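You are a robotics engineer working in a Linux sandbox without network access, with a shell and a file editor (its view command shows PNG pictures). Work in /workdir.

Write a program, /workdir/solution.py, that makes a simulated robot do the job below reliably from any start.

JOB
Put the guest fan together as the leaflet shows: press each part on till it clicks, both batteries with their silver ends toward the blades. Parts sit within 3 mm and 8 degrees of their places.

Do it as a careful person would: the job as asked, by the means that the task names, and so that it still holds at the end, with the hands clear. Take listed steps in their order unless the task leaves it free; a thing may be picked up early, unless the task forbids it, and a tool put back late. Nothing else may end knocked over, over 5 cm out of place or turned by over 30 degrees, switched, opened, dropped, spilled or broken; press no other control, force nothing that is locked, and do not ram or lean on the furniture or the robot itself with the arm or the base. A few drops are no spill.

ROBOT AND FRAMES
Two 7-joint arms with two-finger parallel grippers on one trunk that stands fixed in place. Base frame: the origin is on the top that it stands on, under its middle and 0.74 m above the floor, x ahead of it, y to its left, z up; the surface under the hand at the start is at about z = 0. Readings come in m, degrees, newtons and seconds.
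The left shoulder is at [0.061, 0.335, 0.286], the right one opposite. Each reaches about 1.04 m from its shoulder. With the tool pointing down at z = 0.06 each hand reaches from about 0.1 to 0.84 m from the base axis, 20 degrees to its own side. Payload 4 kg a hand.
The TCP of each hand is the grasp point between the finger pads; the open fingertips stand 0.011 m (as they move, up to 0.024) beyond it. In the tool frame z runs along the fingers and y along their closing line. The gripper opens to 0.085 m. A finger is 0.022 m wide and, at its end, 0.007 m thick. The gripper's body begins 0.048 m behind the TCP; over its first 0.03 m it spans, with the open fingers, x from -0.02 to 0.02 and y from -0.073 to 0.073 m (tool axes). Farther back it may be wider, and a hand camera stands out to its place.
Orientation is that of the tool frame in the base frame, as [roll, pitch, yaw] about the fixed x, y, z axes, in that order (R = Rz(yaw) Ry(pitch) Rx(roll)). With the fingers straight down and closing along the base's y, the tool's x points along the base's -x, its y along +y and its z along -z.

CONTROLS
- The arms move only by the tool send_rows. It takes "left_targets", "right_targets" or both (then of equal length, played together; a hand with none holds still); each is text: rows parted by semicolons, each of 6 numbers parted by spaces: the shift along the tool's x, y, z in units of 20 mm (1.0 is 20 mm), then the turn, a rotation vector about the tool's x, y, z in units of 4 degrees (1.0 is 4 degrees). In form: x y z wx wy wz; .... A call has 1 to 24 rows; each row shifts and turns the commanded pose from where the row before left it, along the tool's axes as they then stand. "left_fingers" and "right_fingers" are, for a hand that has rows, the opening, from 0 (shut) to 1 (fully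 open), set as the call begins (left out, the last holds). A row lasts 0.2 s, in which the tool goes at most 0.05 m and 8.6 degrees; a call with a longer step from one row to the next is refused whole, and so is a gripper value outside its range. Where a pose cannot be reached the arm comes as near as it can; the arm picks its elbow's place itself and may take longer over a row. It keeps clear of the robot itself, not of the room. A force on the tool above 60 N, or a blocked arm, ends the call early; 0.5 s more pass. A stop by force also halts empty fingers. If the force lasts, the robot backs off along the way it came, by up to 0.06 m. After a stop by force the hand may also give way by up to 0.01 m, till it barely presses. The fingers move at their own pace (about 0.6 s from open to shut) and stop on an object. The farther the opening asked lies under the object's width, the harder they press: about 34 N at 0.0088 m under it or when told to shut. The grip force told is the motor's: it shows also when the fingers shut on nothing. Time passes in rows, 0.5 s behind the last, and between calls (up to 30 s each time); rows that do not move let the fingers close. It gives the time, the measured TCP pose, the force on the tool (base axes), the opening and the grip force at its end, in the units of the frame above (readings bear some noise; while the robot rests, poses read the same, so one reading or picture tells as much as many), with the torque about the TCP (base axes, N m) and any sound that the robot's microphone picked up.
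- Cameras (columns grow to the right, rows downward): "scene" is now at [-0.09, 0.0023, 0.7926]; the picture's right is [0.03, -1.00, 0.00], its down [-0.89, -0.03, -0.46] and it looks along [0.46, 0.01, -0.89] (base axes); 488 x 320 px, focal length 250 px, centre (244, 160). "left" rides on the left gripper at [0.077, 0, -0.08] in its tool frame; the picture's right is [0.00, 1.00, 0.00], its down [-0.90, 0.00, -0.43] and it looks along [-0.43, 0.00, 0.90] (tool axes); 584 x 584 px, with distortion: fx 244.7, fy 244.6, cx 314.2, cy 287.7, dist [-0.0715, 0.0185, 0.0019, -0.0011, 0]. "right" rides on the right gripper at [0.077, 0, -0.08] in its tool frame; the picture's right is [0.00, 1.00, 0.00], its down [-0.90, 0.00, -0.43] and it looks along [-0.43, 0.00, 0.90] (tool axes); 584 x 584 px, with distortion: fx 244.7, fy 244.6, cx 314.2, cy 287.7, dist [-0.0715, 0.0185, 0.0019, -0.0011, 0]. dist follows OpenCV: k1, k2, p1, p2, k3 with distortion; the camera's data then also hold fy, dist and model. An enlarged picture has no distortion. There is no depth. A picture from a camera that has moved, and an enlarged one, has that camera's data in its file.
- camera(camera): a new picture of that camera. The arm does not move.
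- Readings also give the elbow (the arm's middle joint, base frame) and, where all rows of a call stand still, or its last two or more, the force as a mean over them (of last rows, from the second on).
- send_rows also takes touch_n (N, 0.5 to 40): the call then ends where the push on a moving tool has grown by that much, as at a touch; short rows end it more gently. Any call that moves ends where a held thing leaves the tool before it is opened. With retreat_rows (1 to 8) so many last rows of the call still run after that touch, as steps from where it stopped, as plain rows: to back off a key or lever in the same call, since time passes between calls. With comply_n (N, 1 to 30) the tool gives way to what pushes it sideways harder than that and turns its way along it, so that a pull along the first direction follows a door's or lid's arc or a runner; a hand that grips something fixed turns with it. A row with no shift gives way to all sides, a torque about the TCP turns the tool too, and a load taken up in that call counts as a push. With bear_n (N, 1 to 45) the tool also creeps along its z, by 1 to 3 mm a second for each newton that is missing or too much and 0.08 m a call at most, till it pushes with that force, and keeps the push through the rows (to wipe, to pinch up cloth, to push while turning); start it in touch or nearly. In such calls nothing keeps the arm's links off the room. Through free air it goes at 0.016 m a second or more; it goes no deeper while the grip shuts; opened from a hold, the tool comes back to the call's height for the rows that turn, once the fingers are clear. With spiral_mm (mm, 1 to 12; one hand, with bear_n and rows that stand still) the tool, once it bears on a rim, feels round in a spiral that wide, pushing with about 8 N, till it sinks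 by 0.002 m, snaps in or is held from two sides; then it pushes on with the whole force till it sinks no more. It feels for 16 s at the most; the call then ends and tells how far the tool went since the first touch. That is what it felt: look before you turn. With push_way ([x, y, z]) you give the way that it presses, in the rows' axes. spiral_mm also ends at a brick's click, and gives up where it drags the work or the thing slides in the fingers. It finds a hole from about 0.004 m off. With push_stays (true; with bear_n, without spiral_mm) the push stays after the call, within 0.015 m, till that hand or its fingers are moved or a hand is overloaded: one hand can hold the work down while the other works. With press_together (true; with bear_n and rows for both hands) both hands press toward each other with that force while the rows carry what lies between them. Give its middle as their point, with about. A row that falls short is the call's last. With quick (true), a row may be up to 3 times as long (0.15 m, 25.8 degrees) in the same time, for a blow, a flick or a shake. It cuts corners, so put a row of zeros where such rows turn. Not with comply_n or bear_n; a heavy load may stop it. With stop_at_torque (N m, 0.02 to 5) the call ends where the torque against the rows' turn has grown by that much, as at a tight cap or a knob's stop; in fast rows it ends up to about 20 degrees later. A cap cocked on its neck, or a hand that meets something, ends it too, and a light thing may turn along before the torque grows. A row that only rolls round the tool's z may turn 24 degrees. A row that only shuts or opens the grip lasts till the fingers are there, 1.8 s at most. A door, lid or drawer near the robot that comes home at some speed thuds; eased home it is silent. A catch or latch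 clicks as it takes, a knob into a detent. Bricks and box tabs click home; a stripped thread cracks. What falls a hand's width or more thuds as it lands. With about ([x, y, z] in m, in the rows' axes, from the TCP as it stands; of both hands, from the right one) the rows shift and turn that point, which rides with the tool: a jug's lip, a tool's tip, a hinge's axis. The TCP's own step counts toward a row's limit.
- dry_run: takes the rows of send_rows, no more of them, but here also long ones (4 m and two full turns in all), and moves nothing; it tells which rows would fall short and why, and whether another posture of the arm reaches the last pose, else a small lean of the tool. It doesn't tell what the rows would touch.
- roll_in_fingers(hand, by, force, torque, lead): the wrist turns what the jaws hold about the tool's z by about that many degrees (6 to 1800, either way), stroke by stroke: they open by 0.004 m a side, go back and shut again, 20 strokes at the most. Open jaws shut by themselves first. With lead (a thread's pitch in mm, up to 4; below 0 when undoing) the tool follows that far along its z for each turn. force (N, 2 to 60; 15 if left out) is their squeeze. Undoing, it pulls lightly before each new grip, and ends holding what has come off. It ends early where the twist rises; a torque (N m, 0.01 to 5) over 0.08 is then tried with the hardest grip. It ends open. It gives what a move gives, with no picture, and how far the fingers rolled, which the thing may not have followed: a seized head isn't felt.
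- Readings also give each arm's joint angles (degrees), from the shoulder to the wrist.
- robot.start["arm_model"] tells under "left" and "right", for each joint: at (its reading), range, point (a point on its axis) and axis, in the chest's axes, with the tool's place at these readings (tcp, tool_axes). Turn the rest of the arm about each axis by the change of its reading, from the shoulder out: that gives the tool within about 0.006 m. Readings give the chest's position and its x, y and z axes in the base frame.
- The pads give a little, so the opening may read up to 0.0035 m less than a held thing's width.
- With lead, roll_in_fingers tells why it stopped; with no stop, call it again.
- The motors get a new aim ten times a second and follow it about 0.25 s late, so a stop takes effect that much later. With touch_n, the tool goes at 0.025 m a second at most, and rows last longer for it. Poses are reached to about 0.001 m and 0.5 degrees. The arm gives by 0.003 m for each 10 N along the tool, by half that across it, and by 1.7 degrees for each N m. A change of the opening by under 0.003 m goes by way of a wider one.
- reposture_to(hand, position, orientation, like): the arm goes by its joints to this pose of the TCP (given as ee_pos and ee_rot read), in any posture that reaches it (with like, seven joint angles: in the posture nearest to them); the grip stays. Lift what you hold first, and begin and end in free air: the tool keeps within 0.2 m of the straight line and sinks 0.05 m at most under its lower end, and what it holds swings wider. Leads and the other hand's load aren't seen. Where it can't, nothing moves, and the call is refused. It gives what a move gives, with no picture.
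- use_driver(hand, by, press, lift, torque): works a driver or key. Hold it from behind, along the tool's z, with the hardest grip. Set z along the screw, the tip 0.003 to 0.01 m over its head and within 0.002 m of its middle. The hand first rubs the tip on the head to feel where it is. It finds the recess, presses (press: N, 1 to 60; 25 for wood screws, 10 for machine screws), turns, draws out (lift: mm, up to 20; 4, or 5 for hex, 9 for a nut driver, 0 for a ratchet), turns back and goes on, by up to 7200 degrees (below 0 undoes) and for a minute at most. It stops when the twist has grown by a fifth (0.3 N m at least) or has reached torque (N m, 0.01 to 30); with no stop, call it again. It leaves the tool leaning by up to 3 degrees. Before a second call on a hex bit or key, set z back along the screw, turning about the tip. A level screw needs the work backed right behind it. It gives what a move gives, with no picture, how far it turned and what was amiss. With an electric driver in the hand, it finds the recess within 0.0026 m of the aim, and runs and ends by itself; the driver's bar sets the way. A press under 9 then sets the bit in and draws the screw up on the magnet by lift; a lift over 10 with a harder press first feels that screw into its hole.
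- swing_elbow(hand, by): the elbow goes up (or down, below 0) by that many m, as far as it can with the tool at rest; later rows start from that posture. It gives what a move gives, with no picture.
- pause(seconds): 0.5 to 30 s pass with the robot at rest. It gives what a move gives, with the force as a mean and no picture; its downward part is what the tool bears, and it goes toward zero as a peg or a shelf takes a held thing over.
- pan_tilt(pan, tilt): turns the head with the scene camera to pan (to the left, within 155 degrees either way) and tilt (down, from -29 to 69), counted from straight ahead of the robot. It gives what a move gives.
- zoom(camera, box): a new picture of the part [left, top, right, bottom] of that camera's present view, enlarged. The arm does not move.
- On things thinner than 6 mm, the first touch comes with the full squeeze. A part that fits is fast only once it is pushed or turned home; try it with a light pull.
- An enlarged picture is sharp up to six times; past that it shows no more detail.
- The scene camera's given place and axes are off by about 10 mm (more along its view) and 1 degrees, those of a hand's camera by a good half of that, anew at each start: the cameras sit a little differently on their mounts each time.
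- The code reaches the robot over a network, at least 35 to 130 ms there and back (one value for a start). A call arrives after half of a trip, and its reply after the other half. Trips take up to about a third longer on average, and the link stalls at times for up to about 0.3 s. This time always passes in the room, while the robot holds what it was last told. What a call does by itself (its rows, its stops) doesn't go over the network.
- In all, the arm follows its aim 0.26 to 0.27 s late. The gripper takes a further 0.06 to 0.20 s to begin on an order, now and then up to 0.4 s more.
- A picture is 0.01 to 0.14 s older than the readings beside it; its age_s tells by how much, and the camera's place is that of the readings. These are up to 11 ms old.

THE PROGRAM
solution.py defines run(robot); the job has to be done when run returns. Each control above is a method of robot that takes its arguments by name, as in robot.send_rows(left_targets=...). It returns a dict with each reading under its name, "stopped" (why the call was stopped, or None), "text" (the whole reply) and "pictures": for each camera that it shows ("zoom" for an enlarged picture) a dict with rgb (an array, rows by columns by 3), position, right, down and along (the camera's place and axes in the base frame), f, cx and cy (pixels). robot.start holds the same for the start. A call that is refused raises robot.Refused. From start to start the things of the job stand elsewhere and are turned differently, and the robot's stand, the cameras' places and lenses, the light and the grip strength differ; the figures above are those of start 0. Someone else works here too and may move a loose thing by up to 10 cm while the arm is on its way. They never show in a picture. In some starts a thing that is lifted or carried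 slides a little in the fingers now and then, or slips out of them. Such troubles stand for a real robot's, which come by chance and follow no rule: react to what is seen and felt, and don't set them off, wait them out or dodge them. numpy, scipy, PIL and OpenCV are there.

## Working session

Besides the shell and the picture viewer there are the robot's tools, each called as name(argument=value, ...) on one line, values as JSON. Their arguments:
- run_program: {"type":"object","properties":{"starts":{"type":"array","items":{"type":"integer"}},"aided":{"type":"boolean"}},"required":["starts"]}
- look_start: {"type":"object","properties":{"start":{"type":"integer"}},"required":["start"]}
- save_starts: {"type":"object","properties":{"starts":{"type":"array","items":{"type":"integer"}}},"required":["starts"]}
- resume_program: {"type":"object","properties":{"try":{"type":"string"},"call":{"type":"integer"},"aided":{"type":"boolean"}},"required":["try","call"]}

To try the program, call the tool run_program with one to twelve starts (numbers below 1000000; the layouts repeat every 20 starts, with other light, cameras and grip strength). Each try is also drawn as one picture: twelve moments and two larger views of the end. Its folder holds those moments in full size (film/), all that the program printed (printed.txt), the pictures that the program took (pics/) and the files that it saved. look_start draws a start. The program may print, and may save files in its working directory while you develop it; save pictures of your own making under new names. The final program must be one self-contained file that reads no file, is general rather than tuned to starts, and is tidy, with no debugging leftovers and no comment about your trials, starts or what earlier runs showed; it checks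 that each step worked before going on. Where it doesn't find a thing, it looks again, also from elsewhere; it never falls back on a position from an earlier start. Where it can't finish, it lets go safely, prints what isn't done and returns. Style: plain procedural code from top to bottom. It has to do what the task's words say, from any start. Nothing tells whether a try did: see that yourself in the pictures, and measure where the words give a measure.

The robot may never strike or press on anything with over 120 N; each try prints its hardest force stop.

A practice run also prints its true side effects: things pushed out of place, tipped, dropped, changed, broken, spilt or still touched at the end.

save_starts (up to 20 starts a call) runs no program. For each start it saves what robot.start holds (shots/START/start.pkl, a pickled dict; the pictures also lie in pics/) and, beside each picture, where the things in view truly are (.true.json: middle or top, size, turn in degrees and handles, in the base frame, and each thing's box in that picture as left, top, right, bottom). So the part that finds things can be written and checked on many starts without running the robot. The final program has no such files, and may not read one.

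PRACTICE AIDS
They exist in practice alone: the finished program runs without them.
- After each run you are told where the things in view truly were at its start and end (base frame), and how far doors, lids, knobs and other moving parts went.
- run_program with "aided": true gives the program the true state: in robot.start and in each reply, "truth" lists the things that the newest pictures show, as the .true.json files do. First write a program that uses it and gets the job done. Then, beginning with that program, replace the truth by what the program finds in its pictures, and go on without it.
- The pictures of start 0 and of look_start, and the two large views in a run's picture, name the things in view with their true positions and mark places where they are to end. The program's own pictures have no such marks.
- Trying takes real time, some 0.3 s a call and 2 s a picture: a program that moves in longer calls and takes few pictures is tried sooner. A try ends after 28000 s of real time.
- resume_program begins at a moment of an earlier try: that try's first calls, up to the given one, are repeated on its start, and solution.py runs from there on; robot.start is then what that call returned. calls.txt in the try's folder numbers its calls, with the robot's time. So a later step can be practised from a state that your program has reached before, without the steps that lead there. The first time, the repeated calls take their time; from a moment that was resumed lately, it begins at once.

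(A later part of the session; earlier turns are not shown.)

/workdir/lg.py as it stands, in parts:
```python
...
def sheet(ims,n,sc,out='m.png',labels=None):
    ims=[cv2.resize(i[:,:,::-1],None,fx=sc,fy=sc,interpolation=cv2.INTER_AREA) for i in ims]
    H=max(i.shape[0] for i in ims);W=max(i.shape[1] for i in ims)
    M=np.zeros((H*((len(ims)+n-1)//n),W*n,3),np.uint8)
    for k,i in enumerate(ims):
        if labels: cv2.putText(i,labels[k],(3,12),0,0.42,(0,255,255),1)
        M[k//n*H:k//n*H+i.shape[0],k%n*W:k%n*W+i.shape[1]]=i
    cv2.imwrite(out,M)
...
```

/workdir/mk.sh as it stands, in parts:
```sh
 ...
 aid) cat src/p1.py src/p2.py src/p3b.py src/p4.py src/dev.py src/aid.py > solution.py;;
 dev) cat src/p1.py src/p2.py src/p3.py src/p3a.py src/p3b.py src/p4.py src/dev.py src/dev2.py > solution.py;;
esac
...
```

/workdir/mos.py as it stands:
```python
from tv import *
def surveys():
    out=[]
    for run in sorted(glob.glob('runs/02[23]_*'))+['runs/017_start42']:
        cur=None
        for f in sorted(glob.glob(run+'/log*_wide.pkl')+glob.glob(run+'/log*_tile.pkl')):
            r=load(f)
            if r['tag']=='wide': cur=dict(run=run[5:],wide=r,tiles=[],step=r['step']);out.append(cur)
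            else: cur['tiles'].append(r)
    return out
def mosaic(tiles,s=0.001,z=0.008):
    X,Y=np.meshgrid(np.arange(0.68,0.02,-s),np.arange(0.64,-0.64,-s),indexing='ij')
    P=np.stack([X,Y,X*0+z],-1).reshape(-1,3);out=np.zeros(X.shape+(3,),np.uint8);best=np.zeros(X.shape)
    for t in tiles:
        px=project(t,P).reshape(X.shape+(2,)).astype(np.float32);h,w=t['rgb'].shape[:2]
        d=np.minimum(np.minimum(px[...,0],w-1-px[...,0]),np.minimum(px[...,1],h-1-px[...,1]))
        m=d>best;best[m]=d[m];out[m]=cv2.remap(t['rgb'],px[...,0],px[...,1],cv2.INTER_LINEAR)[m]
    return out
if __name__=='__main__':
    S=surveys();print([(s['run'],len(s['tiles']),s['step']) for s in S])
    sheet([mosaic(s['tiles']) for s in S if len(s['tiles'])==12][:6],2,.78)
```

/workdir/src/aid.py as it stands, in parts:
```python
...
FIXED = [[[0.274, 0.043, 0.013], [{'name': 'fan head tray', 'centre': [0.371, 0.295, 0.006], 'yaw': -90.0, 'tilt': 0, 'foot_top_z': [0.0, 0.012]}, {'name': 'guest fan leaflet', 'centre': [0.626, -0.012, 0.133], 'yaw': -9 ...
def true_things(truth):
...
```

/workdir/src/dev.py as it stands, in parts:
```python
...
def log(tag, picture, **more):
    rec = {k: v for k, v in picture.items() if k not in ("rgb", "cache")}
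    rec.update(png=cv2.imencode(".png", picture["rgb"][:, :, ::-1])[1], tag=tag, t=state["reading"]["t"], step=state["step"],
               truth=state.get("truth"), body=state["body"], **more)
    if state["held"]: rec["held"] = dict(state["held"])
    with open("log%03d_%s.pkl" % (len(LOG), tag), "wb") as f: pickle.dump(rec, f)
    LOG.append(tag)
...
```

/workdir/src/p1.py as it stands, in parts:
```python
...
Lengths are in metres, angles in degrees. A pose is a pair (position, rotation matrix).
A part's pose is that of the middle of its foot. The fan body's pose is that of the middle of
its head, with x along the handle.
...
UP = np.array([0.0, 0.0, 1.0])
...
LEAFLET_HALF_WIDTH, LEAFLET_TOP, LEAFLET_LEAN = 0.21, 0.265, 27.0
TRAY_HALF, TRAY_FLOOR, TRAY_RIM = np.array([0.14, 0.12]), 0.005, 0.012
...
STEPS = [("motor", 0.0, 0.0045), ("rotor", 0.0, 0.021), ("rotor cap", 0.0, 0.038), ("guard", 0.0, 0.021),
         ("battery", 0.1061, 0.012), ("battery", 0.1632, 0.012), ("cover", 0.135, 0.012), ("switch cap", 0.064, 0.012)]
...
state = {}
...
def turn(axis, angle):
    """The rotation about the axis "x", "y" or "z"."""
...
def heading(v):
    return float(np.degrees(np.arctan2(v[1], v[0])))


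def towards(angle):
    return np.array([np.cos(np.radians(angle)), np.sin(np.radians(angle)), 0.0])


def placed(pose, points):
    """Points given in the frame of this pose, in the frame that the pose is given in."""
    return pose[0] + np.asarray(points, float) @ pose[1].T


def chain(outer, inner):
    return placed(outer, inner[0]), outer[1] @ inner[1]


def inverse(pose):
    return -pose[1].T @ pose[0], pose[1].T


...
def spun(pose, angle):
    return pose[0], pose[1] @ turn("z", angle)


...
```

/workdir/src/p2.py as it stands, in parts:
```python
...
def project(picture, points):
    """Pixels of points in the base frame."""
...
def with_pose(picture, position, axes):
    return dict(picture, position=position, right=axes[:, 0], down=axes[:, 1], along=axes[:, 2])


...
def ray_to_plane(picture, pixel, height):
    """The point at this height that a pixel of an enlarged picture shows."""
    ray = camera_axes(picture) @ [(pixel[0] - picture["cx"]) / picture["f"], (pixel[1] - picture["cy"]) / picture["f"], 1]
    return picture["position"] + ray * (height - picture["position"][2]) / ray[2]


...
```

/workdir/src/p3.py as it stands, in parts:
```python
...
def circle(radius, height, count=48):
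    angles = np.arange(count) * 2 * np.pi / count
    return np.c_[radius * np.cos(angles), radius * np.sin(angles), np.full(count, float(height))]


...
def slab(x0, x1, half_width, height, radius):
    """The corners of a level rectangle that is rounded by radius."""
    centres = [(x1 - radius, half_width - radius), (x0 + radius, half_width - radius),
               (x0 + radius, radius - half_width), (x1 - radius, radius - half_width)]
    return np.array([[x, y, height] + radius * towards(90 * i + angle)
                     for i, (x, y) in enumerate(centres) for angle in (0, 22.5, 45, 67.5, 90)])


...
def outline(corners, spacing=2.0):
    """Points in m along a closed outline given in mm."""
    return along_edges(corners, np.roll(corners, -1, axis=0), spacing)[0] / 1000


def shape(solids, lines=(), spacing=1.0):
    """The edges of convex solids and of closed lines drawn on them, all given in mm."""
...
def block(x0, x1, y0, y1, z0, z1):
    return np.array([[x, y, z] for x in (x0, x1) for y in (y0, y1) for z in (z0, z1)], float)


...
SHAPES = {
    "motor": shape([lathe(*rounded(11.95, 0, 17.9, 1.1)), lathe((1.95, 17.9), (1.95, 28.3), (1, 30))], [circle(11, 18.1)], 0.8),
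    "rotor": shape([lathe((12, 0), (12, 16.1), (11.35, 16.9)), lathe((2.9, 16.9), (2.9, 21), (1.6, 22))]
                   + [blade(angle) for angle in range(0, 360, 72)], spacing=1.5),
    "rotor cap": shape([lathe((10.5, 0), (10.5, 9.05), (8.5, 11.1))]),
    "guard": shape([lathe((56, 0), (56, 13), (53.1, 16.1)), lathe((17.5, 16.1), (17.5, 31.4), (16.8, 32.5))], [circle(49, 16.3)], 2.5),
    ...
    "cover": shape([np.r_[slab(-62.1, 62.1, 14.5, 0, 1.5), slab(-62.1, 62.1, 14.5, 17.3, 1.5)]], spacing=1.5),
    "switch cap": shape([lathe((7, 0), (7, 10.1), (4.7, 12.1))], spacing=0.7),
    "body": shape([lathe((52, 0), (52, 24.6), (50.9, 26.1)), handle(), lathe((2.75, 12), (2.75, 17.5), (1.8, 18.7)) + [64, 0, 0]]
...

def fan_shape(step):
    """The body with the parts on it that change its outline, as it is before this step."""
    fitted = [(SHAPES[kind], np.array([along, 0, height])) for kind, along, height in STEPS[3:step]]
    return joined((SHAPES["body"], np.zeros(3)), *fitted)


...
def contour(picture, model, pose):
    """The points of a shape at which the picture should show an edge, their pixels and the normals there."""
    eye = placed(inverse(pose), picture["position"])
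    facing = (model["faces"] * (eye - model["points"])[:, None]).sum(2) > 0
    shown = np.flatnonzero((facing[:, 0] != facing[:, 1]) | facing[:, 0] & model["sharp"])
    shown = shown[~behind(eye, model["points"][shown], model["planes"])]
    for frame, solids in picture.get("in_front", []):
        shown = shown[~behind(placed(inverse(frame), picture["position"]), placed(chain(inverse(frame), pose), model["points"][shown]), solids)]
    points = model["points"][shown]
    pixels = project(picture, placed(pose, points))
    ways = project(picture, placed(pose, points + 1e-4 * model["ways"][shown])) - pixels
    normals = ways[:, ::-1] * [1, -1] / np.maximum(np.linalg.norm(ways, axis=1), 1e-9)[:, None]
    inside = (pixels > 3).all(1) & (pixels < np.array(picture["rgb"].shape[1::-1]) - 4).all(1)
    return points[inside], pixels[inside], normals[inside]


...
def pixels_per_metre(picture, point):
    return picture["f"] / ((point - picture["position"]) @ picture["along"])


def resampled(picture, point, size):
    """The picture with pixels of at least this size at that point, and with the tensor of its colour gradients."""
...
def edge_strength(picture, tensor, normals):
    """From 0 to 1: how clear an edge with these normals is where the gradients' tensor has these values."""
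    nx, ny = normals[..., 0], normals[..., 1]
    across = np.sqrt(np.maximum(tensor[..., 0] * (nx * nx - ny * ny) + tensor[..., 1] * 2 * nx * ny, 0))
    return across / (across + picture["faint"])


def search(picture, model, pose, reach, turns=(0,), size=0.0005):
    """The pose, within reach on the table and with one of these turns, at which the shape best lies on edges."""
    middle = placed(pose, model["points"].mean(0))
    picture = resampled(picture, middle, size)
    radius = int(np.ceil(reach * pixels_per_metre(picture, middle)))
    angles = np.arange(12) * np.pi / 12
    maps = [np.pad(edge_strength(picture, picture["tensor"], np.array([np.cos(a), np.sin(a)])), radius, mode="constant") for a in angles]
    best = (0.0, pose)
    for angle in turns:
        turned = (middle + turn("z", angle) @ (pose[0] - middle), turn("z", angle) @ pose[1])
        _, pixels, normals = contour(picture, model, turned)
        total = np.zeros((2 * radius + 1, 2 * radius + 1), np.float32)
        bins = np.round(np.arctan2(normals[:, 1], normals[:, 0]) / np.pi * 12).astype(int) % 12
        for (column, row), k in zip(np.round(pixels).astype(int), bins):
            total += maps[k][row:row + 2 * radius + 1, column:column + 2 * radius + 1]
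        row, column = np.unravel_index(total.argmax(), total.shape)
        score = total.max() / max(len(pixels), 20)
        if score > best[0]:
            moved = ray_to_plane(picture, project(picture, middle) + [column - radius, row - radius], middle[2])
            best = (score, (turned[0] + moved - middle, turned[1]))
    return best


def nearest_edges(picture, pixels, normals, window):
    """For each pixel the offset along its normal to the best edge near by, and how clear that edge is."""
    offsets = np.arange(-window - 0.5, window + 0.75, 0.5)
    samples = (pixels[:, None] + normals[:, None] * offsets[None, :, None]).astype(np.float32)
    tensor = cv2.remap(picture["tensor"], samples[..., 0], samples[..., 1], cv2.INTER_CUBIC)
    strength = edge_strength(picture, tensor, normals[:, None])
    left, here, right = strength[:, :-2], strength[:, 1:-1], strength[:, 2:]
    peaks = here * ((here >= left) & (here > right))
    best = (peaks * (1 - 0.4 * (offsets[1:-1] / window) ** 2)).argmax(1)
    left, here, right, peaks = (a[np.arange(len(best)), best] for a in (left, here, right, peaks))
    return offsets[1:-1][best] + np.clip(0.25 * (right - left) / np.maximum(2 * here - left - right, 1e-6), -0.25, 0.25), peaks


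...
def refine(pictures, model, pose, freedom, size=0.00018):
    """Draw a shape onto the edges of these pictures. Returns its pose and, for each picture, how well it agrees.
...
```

View /workdir/m.png

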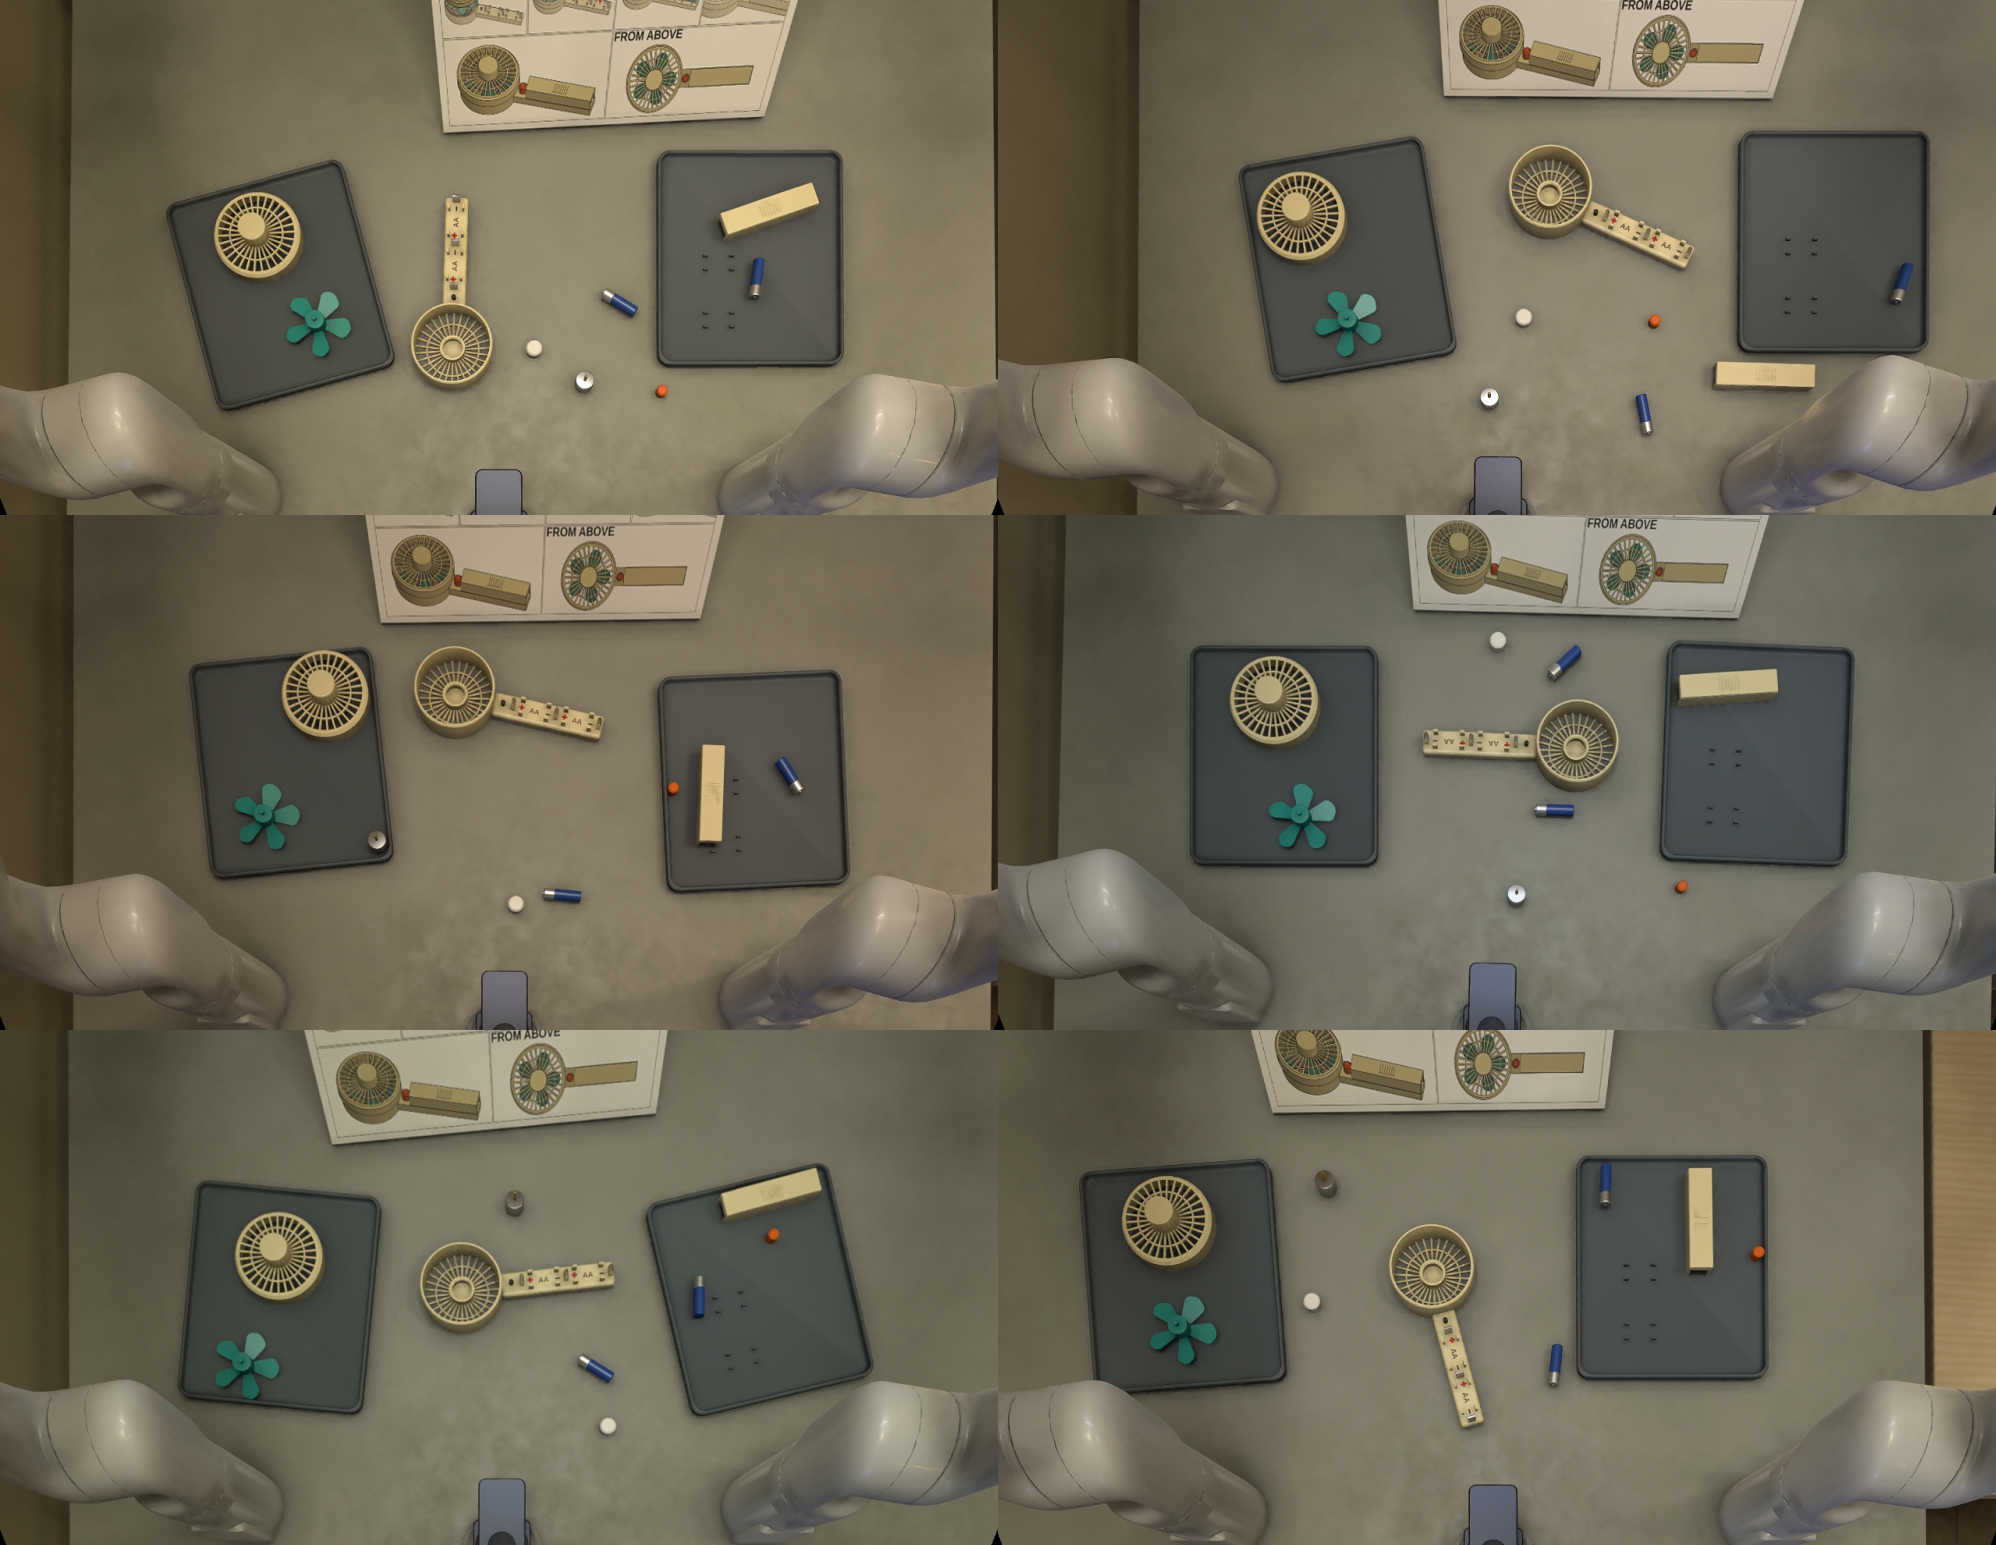

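```bash
cd /workdir; python - <<'E'
s=open('src/p3.py').read()
a=s.index('def search(');b=s.index('def nearest_edges')
s=s[:a]+'''def search(picture, model, pose, reach, turns=(0,), size=0.0005):
    """How well a shape at best lies on edges, within reach on the table and with one of these turns, and its pose there."""
    middle = placed(pose, model["points"].mean(0))
    picture = resampled(picture, middle, size)
    trials = [(middle + turn("z", angle) @ (pose[0] - middle), turn("z", angle) @ pose[1]) for angle in turns]
    trials = [(trial,) + contour(picture, model, trial)[1:] for trial in trials]
    everywhere = np.round(np.concatenate([pixels for _, pixels, _ in trials])).astype(int)
    if not len(everywhere):
        return 0.0, pose
    radius = int(np.ceil(reach * pixels_per_metre(picture, middle)))
    low, high = everywhere.min(0), everywhere.max(0) + 2 * radius + 1
    tensor = np.pad(picture["tensor"], ((radius, radius), (radius, radius), (0, 0)))[low[1]:high[1], low[0]:high[0]]
    maps = [edge_strength(picture, tensor, towards(angle).astype(np.float32)) for angle in range(0, 180, 15)]
    best = (0.0, pose)
    for trial, pixels, normals in trials:
        total = np.zeros((2 * radius + 1, 2 * radius + 1), np.float32)
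        bins = np.round(np.degrees(np.arctan2(normals[:, 1], normals[:, 0])) / 15).astype(int) % 12
        for (column, row), k in zip(np.round(pixels).astype(int) - low, bins):
            total += maps[k][row:row + 2 * radius + 1, column:column + 2 * radius + 1]
        row, column = np.unravel_index(total.argmax(), total.shape)
        score = float(total.max()) / max(len(pixels), 20)
        if score > best[0]:
            moved = ray_to_plane(picture, project(picture, middle) + [column - radius, row - radius], middle[2])
            best = (score, (trial[0] + moved - middle, trial[1]))
    return best


'''+s[b:]
s=s.replace('''

def fan_shape(step):''','''TRAY_SHAPE = shape([], [slab(-140, 140, 120, 10, 12), slab(-132, 132, 112, 8, 8)], 5.0)
LEAFLET_CORNERS = np.array([[np.tan(np.radians(LEAFLET_LEAN)) * z, y, z] for y, z in
                            ((-LEAFLET_HALF_WIDTH, 0), (LEAFLET_HALF_WIDTH, 0), (LEAFLET_HALF_WIDTH, LEAFLET_TOP), (-LEAFLET_HALF_WIDTH, LEAFLET_TOP))])
LEAFLET_SHAPE = shape([], [LEAFLET_CORNERS * 1000], 5.0)
# Points along the upper edges of each thing, for keeping the fingers off it.
FOOTPRINTS = {"motor": outline(circle(12, 18)), "rotor": outline(circle(44, 8)), "rotor cap": outline(circle(10.5, 11)),
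              "guard": outline(circle(56, 16)), "battery": outline(slab(-25, 25, 7, 12, 1)),
              "cover": outline(slab(-62, 62, 14.5, 18, 1)), "switch cap": outline(circle(7, 12)),
              "body": np.r_[outline(circle(52, 26)), outline(slab(52, 197, 14.5, 18, 1))],
              "tray": np.r_[outline(slab(-140, 140, 120, 12, 1)), outline(slab(-135, 135, 115, 12, 1))]}


def fan_shape(step):''')
open('src/p3.py','w').write(s)
E
cat > src/p3a.py <<'E'


# ---------------------------------------------------------------- finding things on the table

def from_above(pictures, xs, ys):
    """Pictures from one place, joined into one that looks straight down on this part of the table, a pixel to a millimetre."""
    eye = pictures[0]["position"]
    x, y = np.meshgrid(np.arange(xs[1], xs[0], -0.001), np.arange(ys[1], ys[0], -0.001), indexing="ij")
    points = np.stack([x, y, np.zeros_like(x)], -1)
    rgb, depth = np.zeros(points.shape, np.uint8), np.zeros(x.shape, np.float32)
    for picture in pictures:
        pixels = project(picture, points).astype(np.float32)
        inside = np.minimum(pixels, np.array(picture["rgb"].shape[1::-1], np.float32) - 1 - pixels).min(2)
        rgb[inside > depth] = cv2.remap(picture["rgb"], pixels, None, cv2.INTER_LINEAR)[inside > depth]
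        depth = np.maximum(depth, inside)
    view = dict(rgb=rgb, f=1000 * eye[2], cx=1000 * (ys[1] - eye[1]), cy=1000 * (xs[1] - eye[0]), in_front=pictures[0].get("in_front", []))
    return with_pose(view, eye, np.array([[0, -1.0, 0], [-1.0, 0, 0], [0, 0, -1.0]]))


def disc(radius):
    return cv2.getStructuringElement(cv2.MORPH_ELLIPSE, (2 * radius + 1, 2 * radius + 1))


def paint_out(picture, mask, points, margin=2):
    """Clear the part of a mask that these points span in the picture."""
    hull = cv2.convexHull(np.round(project(picture, points)).astype(np.int32))
    cv2.fillConvexPoly(mask, hull, 0)
    cv2.polylines(mask, [hull], True, 0, 2 * margin + 1)


def colour_masks(picture):
    """Where the picture has the colours of the fan's parts and of the trays, judged against the table's."""
    shade = np.log(cv2.GaussianBlur(picture["rgb"].astype(np.float32), (0, 0), 0.8) + 3)
    tones = np.stack([shade[..., 0] - shade[..., 1], shade[..., 2] - shade[..., 1], shade[..., 1]], -1)
    valid = cv2.erode((picture["rgb"].max(2) > 0).astype(np.uint8), disc(3))
    sample = tones[valid > 0][::23]
    red, blue, light = np.moveaxis(tones - np.median(sample[sample[:, 2] > np.percentile(sample[:, 2], 45)], axis=0), -1, 0)
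    lit = light > -1.6
    masks = dict(teal=lit & (red < -0.35), orange=lit & (red > 0.5) & (blue < -0.3), blue=(light > -2) & (blue > 0.55) & (red < -0.1),
                 beige=(blue < -0.1) & (abs(red) < 0.2) & (light > -0.3), dark=(blue > 0.06) & (light < -0.25))
    return dict({name: mask.astype(np.uint8) for name, mask in masks.items()}, free=valid, light=light, red=red, blueness=blue)


def peaks(picture, values, least, apart, count, height):
    """The places, at this height, of the highest values."""
    values, places = values.astype(np.float32), []
    for _ in range(count):
        _, top, _, pixel = cv2.minMaxLoc(values)
        if top < least:
            break
        places.append(ray_to_plane(picture, pixel, height) * [1, 1, 0])
        cv2.circle(values, pixel, apart, -1e3, -1)
    return places


def share(mask, radius):
    """For each pixel, how much of a disc round it the mask fills."""
    return cv2.filter2D(mask.astype(np.float32), -1, disc(radius) / disc(radius).sum(), borderType=cv2.BORDER_CONSTANT)


def sampled(picture, values, points):
    column, row = np.round(project(picture, points)).astype(int).T
    return values[np.clip(row, 0, values.shape[0] - 1), np.clip(column, 0, values.shape[1] - 1)]


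def best_heading(picture, mask, place, points, turns):
    """The turn at which these points, set at that place, lie most on the mask."""
    scores = [sampled(picture, mask, placed((place, turn("z", angle)), points)).mean() for angle in turns]
    return turns[int(np.argmax(np.convolve(np.tile(scores, 3), np.hanning(7), "same")[len(turns):2 * len(turns)]))]


def fitted(picture, model, place, yaw, reach, turns=(0,)):
    """How well a shape agrees with a picture from above near this place, and its pose there."""
    pose = search(picture, model, (place + floor_at(place) * UP, turn("z", yaw)), reach, turns, 0.001)[1]
    pose, agreement = refine([picture], model, pose, [0.002, 0.002, 0, 0, 0, 3 * (len(turns) > 1)])
    return agreement[0], pose


def floor_at(place):
    trays = [thing["pose"] for thing in state["things"] if thing["kind"] == "tray"]
    return TRAY_FLOOR * any((abs(placed(inverse(tray), place)[:2]) < TRAY_HALF).all() for tray in trays)


def silver_end_first(picture, pose):
    """A battery's pose with its x pointing from the silver end to the blue one."""
    rgb = np.log(picture["rgb"] + 5.0)
    ends = [placed(pose, [[side * x, y, 0.013] for x in (0.015, 0.018, 0.021) for y in (-0.002, 0, 0.002)]) for side in (1, -1)]
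    ahead, back = (np.median(sampled(picture, rgb[..., 2] - rgb[..., 0], end)) for end in ends)
    return pose if ahead > back else spun(pose, 180)


def find_leaflet(picture):
    pose = (np.array([0.52, 0.0, 0.0]), np.eye(3))
    for reach, turns, size in ((0.2, range(-12, 13, 3), 0.005), (0.03, range(-4, 5), 0.002)):
        score, pose = search(picture, LEAFLET_SHAPE, pose, reach, turns, size)
    return score, pose


def find_trays(picture, masks):
    found = []
    for place in peaks(picture, cv2.blur((masks["dark"] & masks["free"]).astype(np.float32), (201, 201)), 0.4, 260, 3, 0.0):
        pose = search(picture, TRAY_SHAPE, (place, np.eye(3)), 0.07, range(-90, 90, 3), 0.005)[1]
        found.append(search(picture, TRAY_SHAPE, pose, 0.01, np.arange(-3, 3.1, 0.5), 0.002))
    return found


def find_fan(picture, masks):
    """The likely poses of the fan's body with what is on it by now, each with its agreement."""
    spine = np.array([[x, y, 0.015] for x in np.arange(0.06, 0.195, 0.005) for y in (-0.011, 0, 0.011)])
    mask = (masks["beige"] | masks["blue"]) & masks["free"]
    found = []
    for place in peaks(picture, share(masks["beige"] & masks["free"], 54), 0.25, 70, 4, 0.02):
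        yaw = best_heading(picture, mask, place, spine, range(0, 360, 3))
        found.append(fitted(picture, fan_shape(state["step"]), place, yaw, 0.03, range(-12, 13, 2)))
    return found


def find_parts(picture, masks, kind):
    """The likely poses of a loose part of this kind, each with its agreement."""
    model, free = SHAPES[kind], masks["free"]
    if kind == "rotor":
        return [fitted(picture, model, place, 0, 0.015, range(0, 72, 4)) for place in peaks(picture, share(masks["teal"] & free, 44), 0.2, 70, 2, 0.008)]
    if kind == "switch cap":
        spots = share(masks["orange"] & free, 7) - share(masks["orange"], 16)
        return [fitted(picture, model, place, 0, 0.006) for place in peaks(picture, spots, 0.3, 15, 3, 0.012)]
    if kind == "guard":
        return [fitted(picture, model, place, 0, 0.025) for place in peaks(picture, share(masks["beige"] & free, 56), 0.35, 70, 3, 0.02)]
    if kind == "cover":
        core = cv2.erode(masks["beige"] & free, disc(9))
        line = np.array([[x, 0, 0.02] for x in np.arange(-0.05, 0.051, 0.004)])
        return [fitted(picture, model, place, best_heading(picture, core, place, line, range(0, 180, 3)), 0.025, range(-8, 9, 2))
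                for place in peaks(picture, cv2.GaussianBlur(core.astype(np.float32), (0, 0), 25), 0.04, 60, 3, 0.02)]
    if kind == "battery":
        found = []
        for place in peaks(picture, cv2.GaussianBlur((masks["blue"] & free).astype(np.float32), (0, 0), 7), 0.3, 13, 5, 0.012):
            pose = silver_end_first(picture, fitted(picture, model, place, 0, 0.012, range(0, 180, 6))[1])
            found.append(fitted(picture, model, pose[0] * [1, 1, 0], heading(pose[1][:, 0]), 0.004, (-3, 0, 3)))
        return found
    fine = resampled(picture, np.zeros(3), 0.001)
    rim = np.zeros(free.shape, np.float32)
    for angle in range(0, 180, 15):
        way = towards(angle).astype(np.float32)
        strength = cv2.dilate(edge_strength(fine, fine["tensor"], way), disc(2))
        for side in (1, -1):
            rim += np.roll(strength, np.round(side * 12 * way[:2]).astype(int), (1, 0)) / 24
    return [fitted(picture, model, place, 0, 0.008) for place in peaks(picture, rim * (share(free, 12) > 0.7), 0.4, 18, 8, 0.012)]
E
cat > tsv.py <<'E'
from mos import *
import pickle
def truth_all(s):
    seen={(t['name'],tuple(t['centre'])):t for r in [s['wide']]+s['tiles'] for t in (r['truth'] or [])}
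    return true_things(list(seen.values()))
def uniq():
    out=[];keys=set()
    for s in surveys():
        T=truth_all(s);k=(s['run'],s['step'],str(sorted((t['kind'],t['pose'][0].round(2).tolist()) for t in T)))
        if k not in keys: keys.add(k);s['truth']=T;s['top']=from_above(s['tiles'],(0.02,0.68),(-0.64,0.64));out.append(s)
    return out
if __name__=='__main__':
    S=uniq();print(len(S),[(s['run'][4:],s['step'],len(s['truth'])) for s in S])
    ims=[]
    for s in S[::2][:12]:
        m=colour_masks(s['top']);im=(s['top']['rgb']*0.6).astype(np.uint8)
        for k,c in dict(dark=(40,40,90),beige=(255,255,0),teal=(0,255,0),orange=(255,0,0),blue=(0,120,255)).items(): im[m[k]>0]=c
        ims.append(im)
    sheet(ims,3,.52)
E
python tsv.py
```

```text
32 [('start40', 0, 9), ('start40', 5, 9), ('start45', 0, 9), ('start47', 0, 9), ('start47', 2, 9), ('start49', 0, 9), ('start49', 4, 9), ('start49', 4, 9), ('start49', 4, 9), ('start51', 0, 9), ('start51', 2, 8), ('start52', 0, 9), ('start52', 6, 9), ('start61', 0, 9), ('start63', 0, 9), ('start64', 0, 9), ('start66', 0, 9), ('start68', 0, 9), ('start70', 0, 9), ('start73', 0, 9), ('start74', 0, 9), ('start75', 0, 9), ('start76', 0, 9), ('start77', 0, 9), ('start78', 0, 9), ('start42', 0, 9), ('start42', 7, 9), ('start42', 7, 10), ('start42', 7, 9), ('start42', 7, 9), ('start42', 7, 9), ('start42', 7, 9)]
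```

View /workdir/m.png

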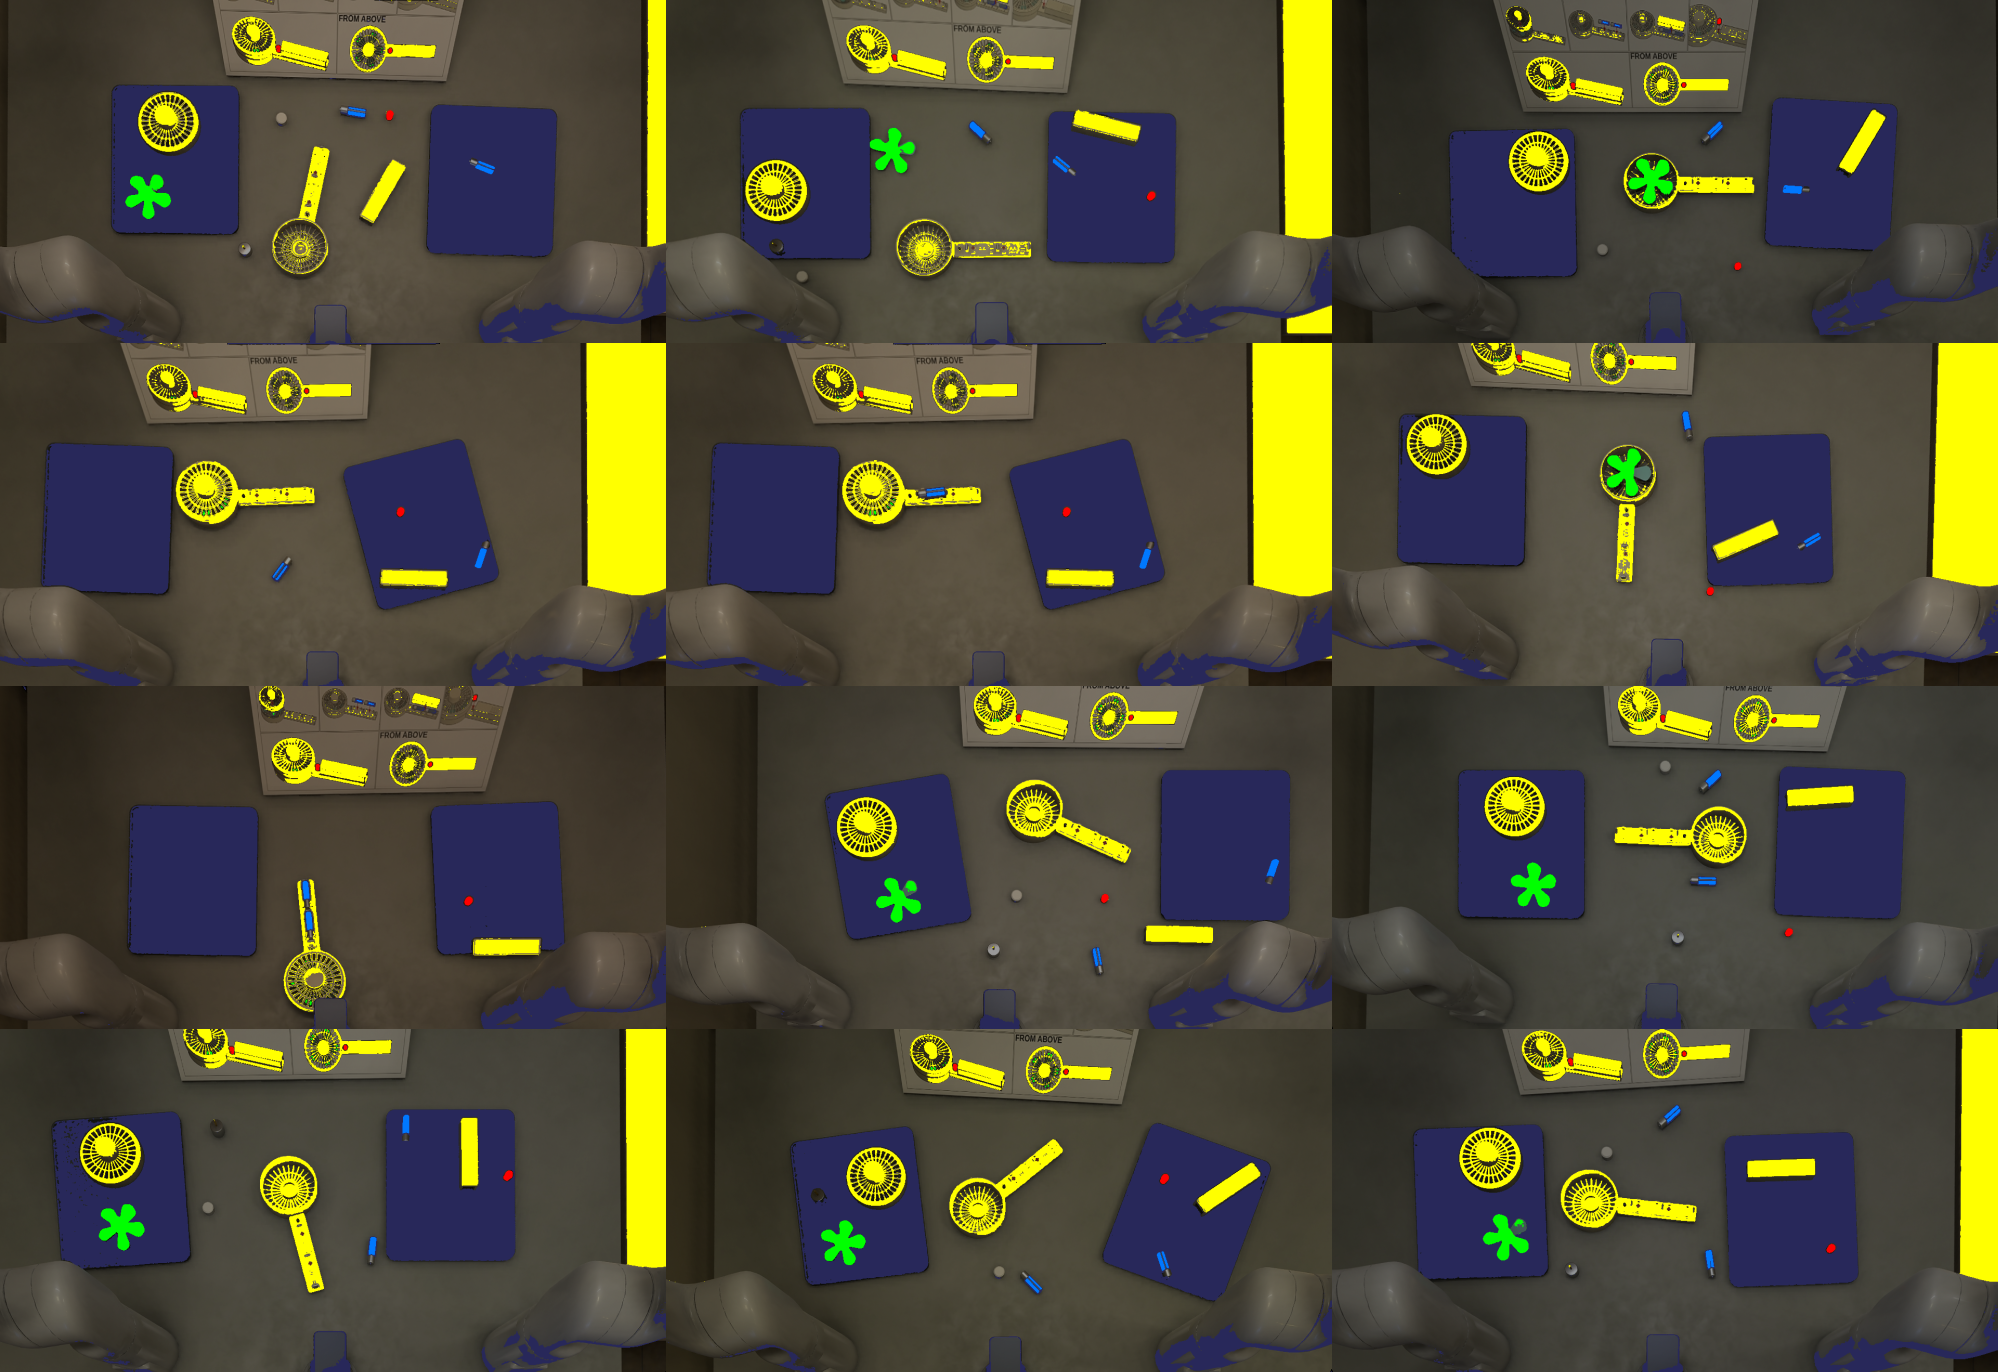

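```bash
cd /workdir; python - <<'E'
from tsv import *
S=uniq()
for s in S:
    if s['step']: continue
    p=s['top'];m=colour_masks(p);T={t['kind']:t['pose'] for t in s['truth']};state.update(things=[],step=0)
    _,b=fitted(p,SHAPES['body'],T['body'][0]*[1,1,0],heading(T['body'][1][:,0]),.035,(-2,0,2))
    _,c=fitted(p,SHAPES['cover'],T['cover'][0]*[1,1,0],heading(T['cover'][1][:,0]),.035,(-2,0,2))
    _,rc=fitted(p,SHAPES['rotor cap'],(T['rotor cap'][0]+b[0]-T['body'][0])*[1,1,0],0,.015)
    def st(P): return np.array([np.median(sampled(p,m[k],P)) for k in('red','blueness','light')])
    print(s['run'][9:],'h',st(placed(b,[[x,y,.012] for x in np.arange(.06,.19,.003) for y in(-.011,.011,0)])),'c',st(placed(c,[[x,0,.018] for x in np.arange(-.05,.05,.005)])),'rc',st(placed(rc,circle(.005,.011))),'w',st(np.array([[x,-.63,0] for x in np.arange(.3,.6,.01)])),'tab',np.percentile(m['blueness'][150:450,150:1100][abs(m['light'][150:450,150:1100])<.15],[2,50]), ((b[0]-T['body'][0])*1e3)[:2].round())
E
```

```text
40 h [ 0.05 -0.13  0.39] c [ 0.04 -0.13  0.47] rc [-0.01  0.04  0.54] w [ 0.13 -0.21 -0.12] tab [-0.1  0. ] [-4.  4.]
45 h [ 0.04 -0.09  0.36] c [ 0.04 -0.15  0.38] rc [0.02 0.02 0.22] w [ 0.12 -0.2  -0.03] tab [-0.13  0.  ] [-0. 16.]
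47 h [ 0.05 -0.13  0.39] c [ 0.06 -0.17  0.41] rc [0.   0.04 0.52] w [ 0.01 -0.02 -0.1 ] tab [-0.23  0.  ] [16.  3.]
49 h [ 0.04 -0.13  0.35] c [ 0.05 -0.14  0.41] rc [0.   0.05 0.45] w [ 0.11 -0.2   0.02] tab [-0.16 -0.  ] [-11.  18.]
51 h [ 0.04 -0.12  0.35] c [ 0.03 -0.13  0.41] rc [0.02 0.02 0.29] w [ 0.12 -0.21 -0.06] tab [-0.14  0.  ] [ 14. -10.]
52 h [ 0.05 -0.14  0.36] c [ 0.05 -0.12  0.43] rc [-0.    0.05  0.51] w [ 0.01 -0.01 -0.18] tab [-0.21 -0.  ] [-16.   6.]
61 h [ 0.05 -0.14  0.33] c [ 0.05 -0.15  0.42] rc [-0.01  0.06  0.54] w [ 0.01 -0.01 -0.1 ] tab [-0.14  0.  ] [-24.  -2.]
63 h [ 0.05 -0.14  0.4 ] c [ 0.05 -0.15  0.41] rc [-0.    0.05  0.55] w [ 0.  -0.  -0.1] tab [-0.16  0.  ] [-0. -3.]
64 h [ 0.05 -0.15  0.36] c [ 0.05 -0.15  0.45] rc [-0.01  0.06  0.57] w [ 0.01 -0.01 -0.02] tab [-0.16  0.  ] [-7. -8.]
66 h [ 0.06 -0.14  0.38] c [ 0.06 -0.15  0.43] rc [0.   0.03 0.53] w [ 0.   -0.   -0.11] tab [-0.17  0.  ] [ 5. -2.]
68 h [ 0.05 -0.14  0.38] c [ 0.06 -0.16  0.4 ] rc [0.   0.05 0.58] w [ 0.   -0.01 -0.18] tab [-0.16  0.  ] [ 7. -5.]
70 h [ 0.05 -0.14  0.37] c [ 0.06 -0.17  0.4 ] rc [0.01 0.03 0.48] w [ 0.13 -0.19 -0.01] tab [-0.19  0.  ] [3. 7.]
73 h [ 0.05 -0.14  0.37] c [ 0.06 -0.16  0.44] rc [0.   0.04 0.47] w [ 0.13 -0.21  0.07] tab [-0.17  0.  ] [12.  4.]
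74 h [ 0.05 -0.15  0.37] c [ 0.06 -0.17  0.41] rc [0.   0.05 0.58] w [ 0.01 -0.01 -0.11] tab [-0.15  0.  ] [-12. -12.]
75 h [ 0.05 -0.12  0.37] c [ 0.06 -0.16  0.4 ] rc [0.01 0.03 0.4 ] w [ 0.13 -0.21  0.  ] tab [-0.14 -0.  ] [-13.   9.]
76 h [ 0.05 -0.14  0.37] c [ 0.06 -0.16  0.43] rc [0.   0.04 0.52] w [ 0.13 -0.2   0.03] tab [-0.16  0.  ] [1. 3.]
77 h [ 0.05 -0.14  0.37] c [ 0.04 -0.1   0.4 ] rc [0.   0.04 0.48] w [ 0.12 -0.19  0.08] tab [-0.18  0.  ] [ -5. -20.]
78 h [ 0.05 -0.15  0.34] c [ 0.06 -0.16  0.45] rc [0.   0.04 0.47] w [ 0.12 -0.2   0.15] tab [-0.18 -0.  ] [-5. -8.]
42 h [ 0.05 -0.14  0.35] c [ 0.05 -0.15  0.41] rc [0.01 0.03 0.44] w [ 0.14 -0.2  -0.11] tab [-0.12 -0.  ] [-9. -1.]
```

```bash
cd /workdir; python - <<'E'
s=open('src/p3a.py').read()
s=s.replace('''beige=(blue < -0.1) & (abs(red) < 0.2) & (light > -0.3), dark''','''beige=(blue < np.interp(light, [0.0, 0.2], [-0.1, -0.045])) & (abs(red - 0.02) < 0.075) & (light > -0.3),
                 dark''')
open('src/p3a.py','w').write(s)
E
cat > tsv2.py <<'E'
from tsv import *
S=uniq()
for s in S:
    t0=time.time()
    p=s['top'];m=colour_masks(p);state.update(things=[],step=s['step']);T=s['truth']
    b=[t for t in T if t['kind']=='body'][0]['pose']
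    fx=true_things(min(FIXED,key=lambda f:np.linalg.norm(np.subtract(f[0],[t['centre'] for r in [s0 for s0 in S if s0['run']==s['run']][0]['tiles'] for t in r['truth'] if t['name']=='fan body'][0])))[1])
    sc,lf=find_leaflet(p);paint_out(p,m['free'],placed(lf,LEAFLET_CORNERS),8)
    tr=find_trays(p,m);state['things']=[dict(kind='tray',pose=q) for a,q in tr]
    F=sorted(find_fan(p,m),key=lambda f:-f[0]);fb=F[0][1];C=chain(b,inverse(fb))
    def err(q,kind,TT): return min(np.linalg.norm((chain(C,q)[0]-t['pose'][0])[:2]) for t in TT if t['kind']==kind)*1e3
    def show(L,kind,TT=T): return ' '.join('%d%s'%(a*100,'*%d'%err(q,kind,TT) if err(q,kind,TT)<25 else '') for a,q in sorted(L,key=lambda f:-f[0])[:4 if kind=='battery' else 3])
    out='%s/%d L %d*%d T %s F %s (%d,%.0f)'%(s['run'][9:],s['step'],sc*100,err(lf,'leaflet',fx),show(tr,'tray',fx),show(F,'body'),np.linalg.norm(C[0]+C[1]@b[0]-b[0])*1e3,heading(C[1][:,0]))
    left={k for k,_,_ in STEPS[s['step']:]}
    for kind in ('guard','cover','rotor','battery','switch cap','rotor cap','motor'):
        if kind not in left: continue
        if kind in('guard','rotor cap'):
            if kind=='guard': keep=m['free'].copy()
            paint_out(p,m['free'],placed(fb,np.r_[circle(.052,0),circle(.056,.035)]));paint_out(p,m['free'],placed(fb,block(.05,.197,-.015,.015,0,.02)))
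        if kind=='battery': m['free']=keep
        L=find_parts(p,m,kind);out+=' | %s %s'%(kind[0]+kind[-1],show(L,kind))
        if kind not in('rotor cap',):
            for a,q in sorted(L,key=lambda f:-f[0])[:1+(kind=='battery')]: paint_out(p,m['free'],placed(q,SHAPES[kind]['points']));paint_out(p,keep,placed(q,SHAPES[kind]['points'])) if 'keep' in dir() else 0
        if kind=='rotor' or 'guard' not in left: keep=m['free'].copy() if 'guard' not in left else keep
    print(out,'%.1fs'%(time.time()-t0))
E
sed -i "s/    left={k for k,_,_ in STEPS\[s\['step'\]:\]}/&;keep=m['free'].copy()/" tsv2.py; python tsv2.py
```

```text
40/0 L 93*5 T 85*1 84*0 48 F 86*0 36 34 (5,0) | gd 92*2 | cr 92*0 58 57 | rr 91*3 | by 88*1 82*2 71*5 71*5 | sp 84*0 | rp 82*0 64 60 | mr 85*0 68 53 2.6s
40/5 L 93*5 T 87*0 85*0 48 F 86*0 44 36 (5,0) | cr 92*0 58 57 | by 81*2 75*19 75*19 74*6 | sp 85*0 2.9s
45/0 L 85*11 T 83*3 75*7 F 78*0 49 38 (16,-1) | gd 65*7 16 | cr 96*5 63 54 | rr 90*5 | by 89*3 89*3 87*3 69*2 | sp 80*6 | rp 73*7 70 59 | mr 85*8 52 48 2.5s
47/0 L 93*7 T 82*6 77*4 F 83*0 48 46 (15,-0) | gd 90*1 | cr 84*3 56 55 | rr 92*4 | by 83*0 83*0 82*3 78*3 | sp 91*2 | rp 79*1 65 62 | mr 86*1 62 57 2.4s
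47/2 L 93*174 T 81 77 F 46*0 40 38 (218,15) | gd  | cr 84 57 55 | by 82 82 82 78 | sp 91 | rp 78 65 65 1.9s
49/0 L 93*4 T 82*0 79*2 F 82*0 45 42 (21,1) | gd 91*1 | cr 91*3 66 60 | rr 90*1 | by 86*2 86*2 83*0 47 | sp 80*1 | rp 80*0 67 64 | mr 76*2 64 57 2.5s
49/4 L 94*5 T 83*3 82*3 F 84*0 34 32 (20,1) | cr 91*8 66 48 | by 86*9 86*9 81*3 44*22 | sp 80*6 1.9s
49/4 L 94*5 T 82*4 82*2 F 83*0 38 31 (20,1) | cr 91*7 60 53 | by 86*7 86*7 79*15 76*15 | sp 80*5 2.2s
49/4 L 94*5 T 83*3 82*3 F 83*0 39 31 (21,1) | cr 90*8 57 47 | by 86*8 86*8 81*16 80*16 | sp 80*5 2.2s
51/0 L 93*8 T 87*1 83*4 F 85*0 43 37 (17,1) | gd 90*3 | cr 94*2 64 57 | rr 91*3 | by 92*0 92*0 91*2 69*13 | sp 92*1 | rp 81*1 70 60 | mr 81*2 81*2 65 2.2sTraceback (most recent call last):
  File "/workdir/tsv2.py", line 21, in <module>
    L=find_parts(p,m,kind);out+=' | %s %s'%(kind[0]+kind[-1],show(L,kind))
                                                             ~~~~^^^^^^^^
  File "/workdir/tsv2.py", line 12, in show
    def show(L,kind,TT=T): return ' '.join('%d%s'%(a*100,'*%d'%err(q,kind,TT) if err(q,kind,TT)<25 else '') for a,q in sorted(L,key=lambda f:-f[0])[:4 if kind=='battery' else 3])
                                  ~~~~~~~~^^^^^^^^^^^^^^^^^^^^^^^^^^^^^^^^^^^^^^^^^^^^^^^^^^^^^^^^^^^^^^^^^^^^^^^^^^^^^^^^^^^^^^^^^^^^^^^^^^^^^^^^^^^^^^^^^^^^^^^^^^^^^^^^^^^^^^^^
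  File "/workdir/tsv2.py", line 12, in <genexpr>
    def show(L,kind,TT=T): return ' '.join('%d%s'%(a*100,'*%d'%err(q,kind,TT) if err(q,kind,TT)<25 else '') for a,q in sorted(L,key=lambda f:-f[0])[:4 if kind=='battery' else 3])
                                                                                 ~~~^^^^^^^^^^^
  File "/workdir/tsv2.py", line 11, in err
    def err(q,kind,TT): return min(np.linalg.norm((chain(C,q)[0]-t['pose'][0])[:2]) for t in TT if t['kind']==kind)*1e3
                               ~~~^^^^^^^^^^^^^^^^^^^^^^^^^^^^^^^^^^^^^^^^^^^^^^^^^^^^^^^^^^^^^^^^^^^^^^^^^^^^^^^^^
ValueError: min() iterable argument is empty
```

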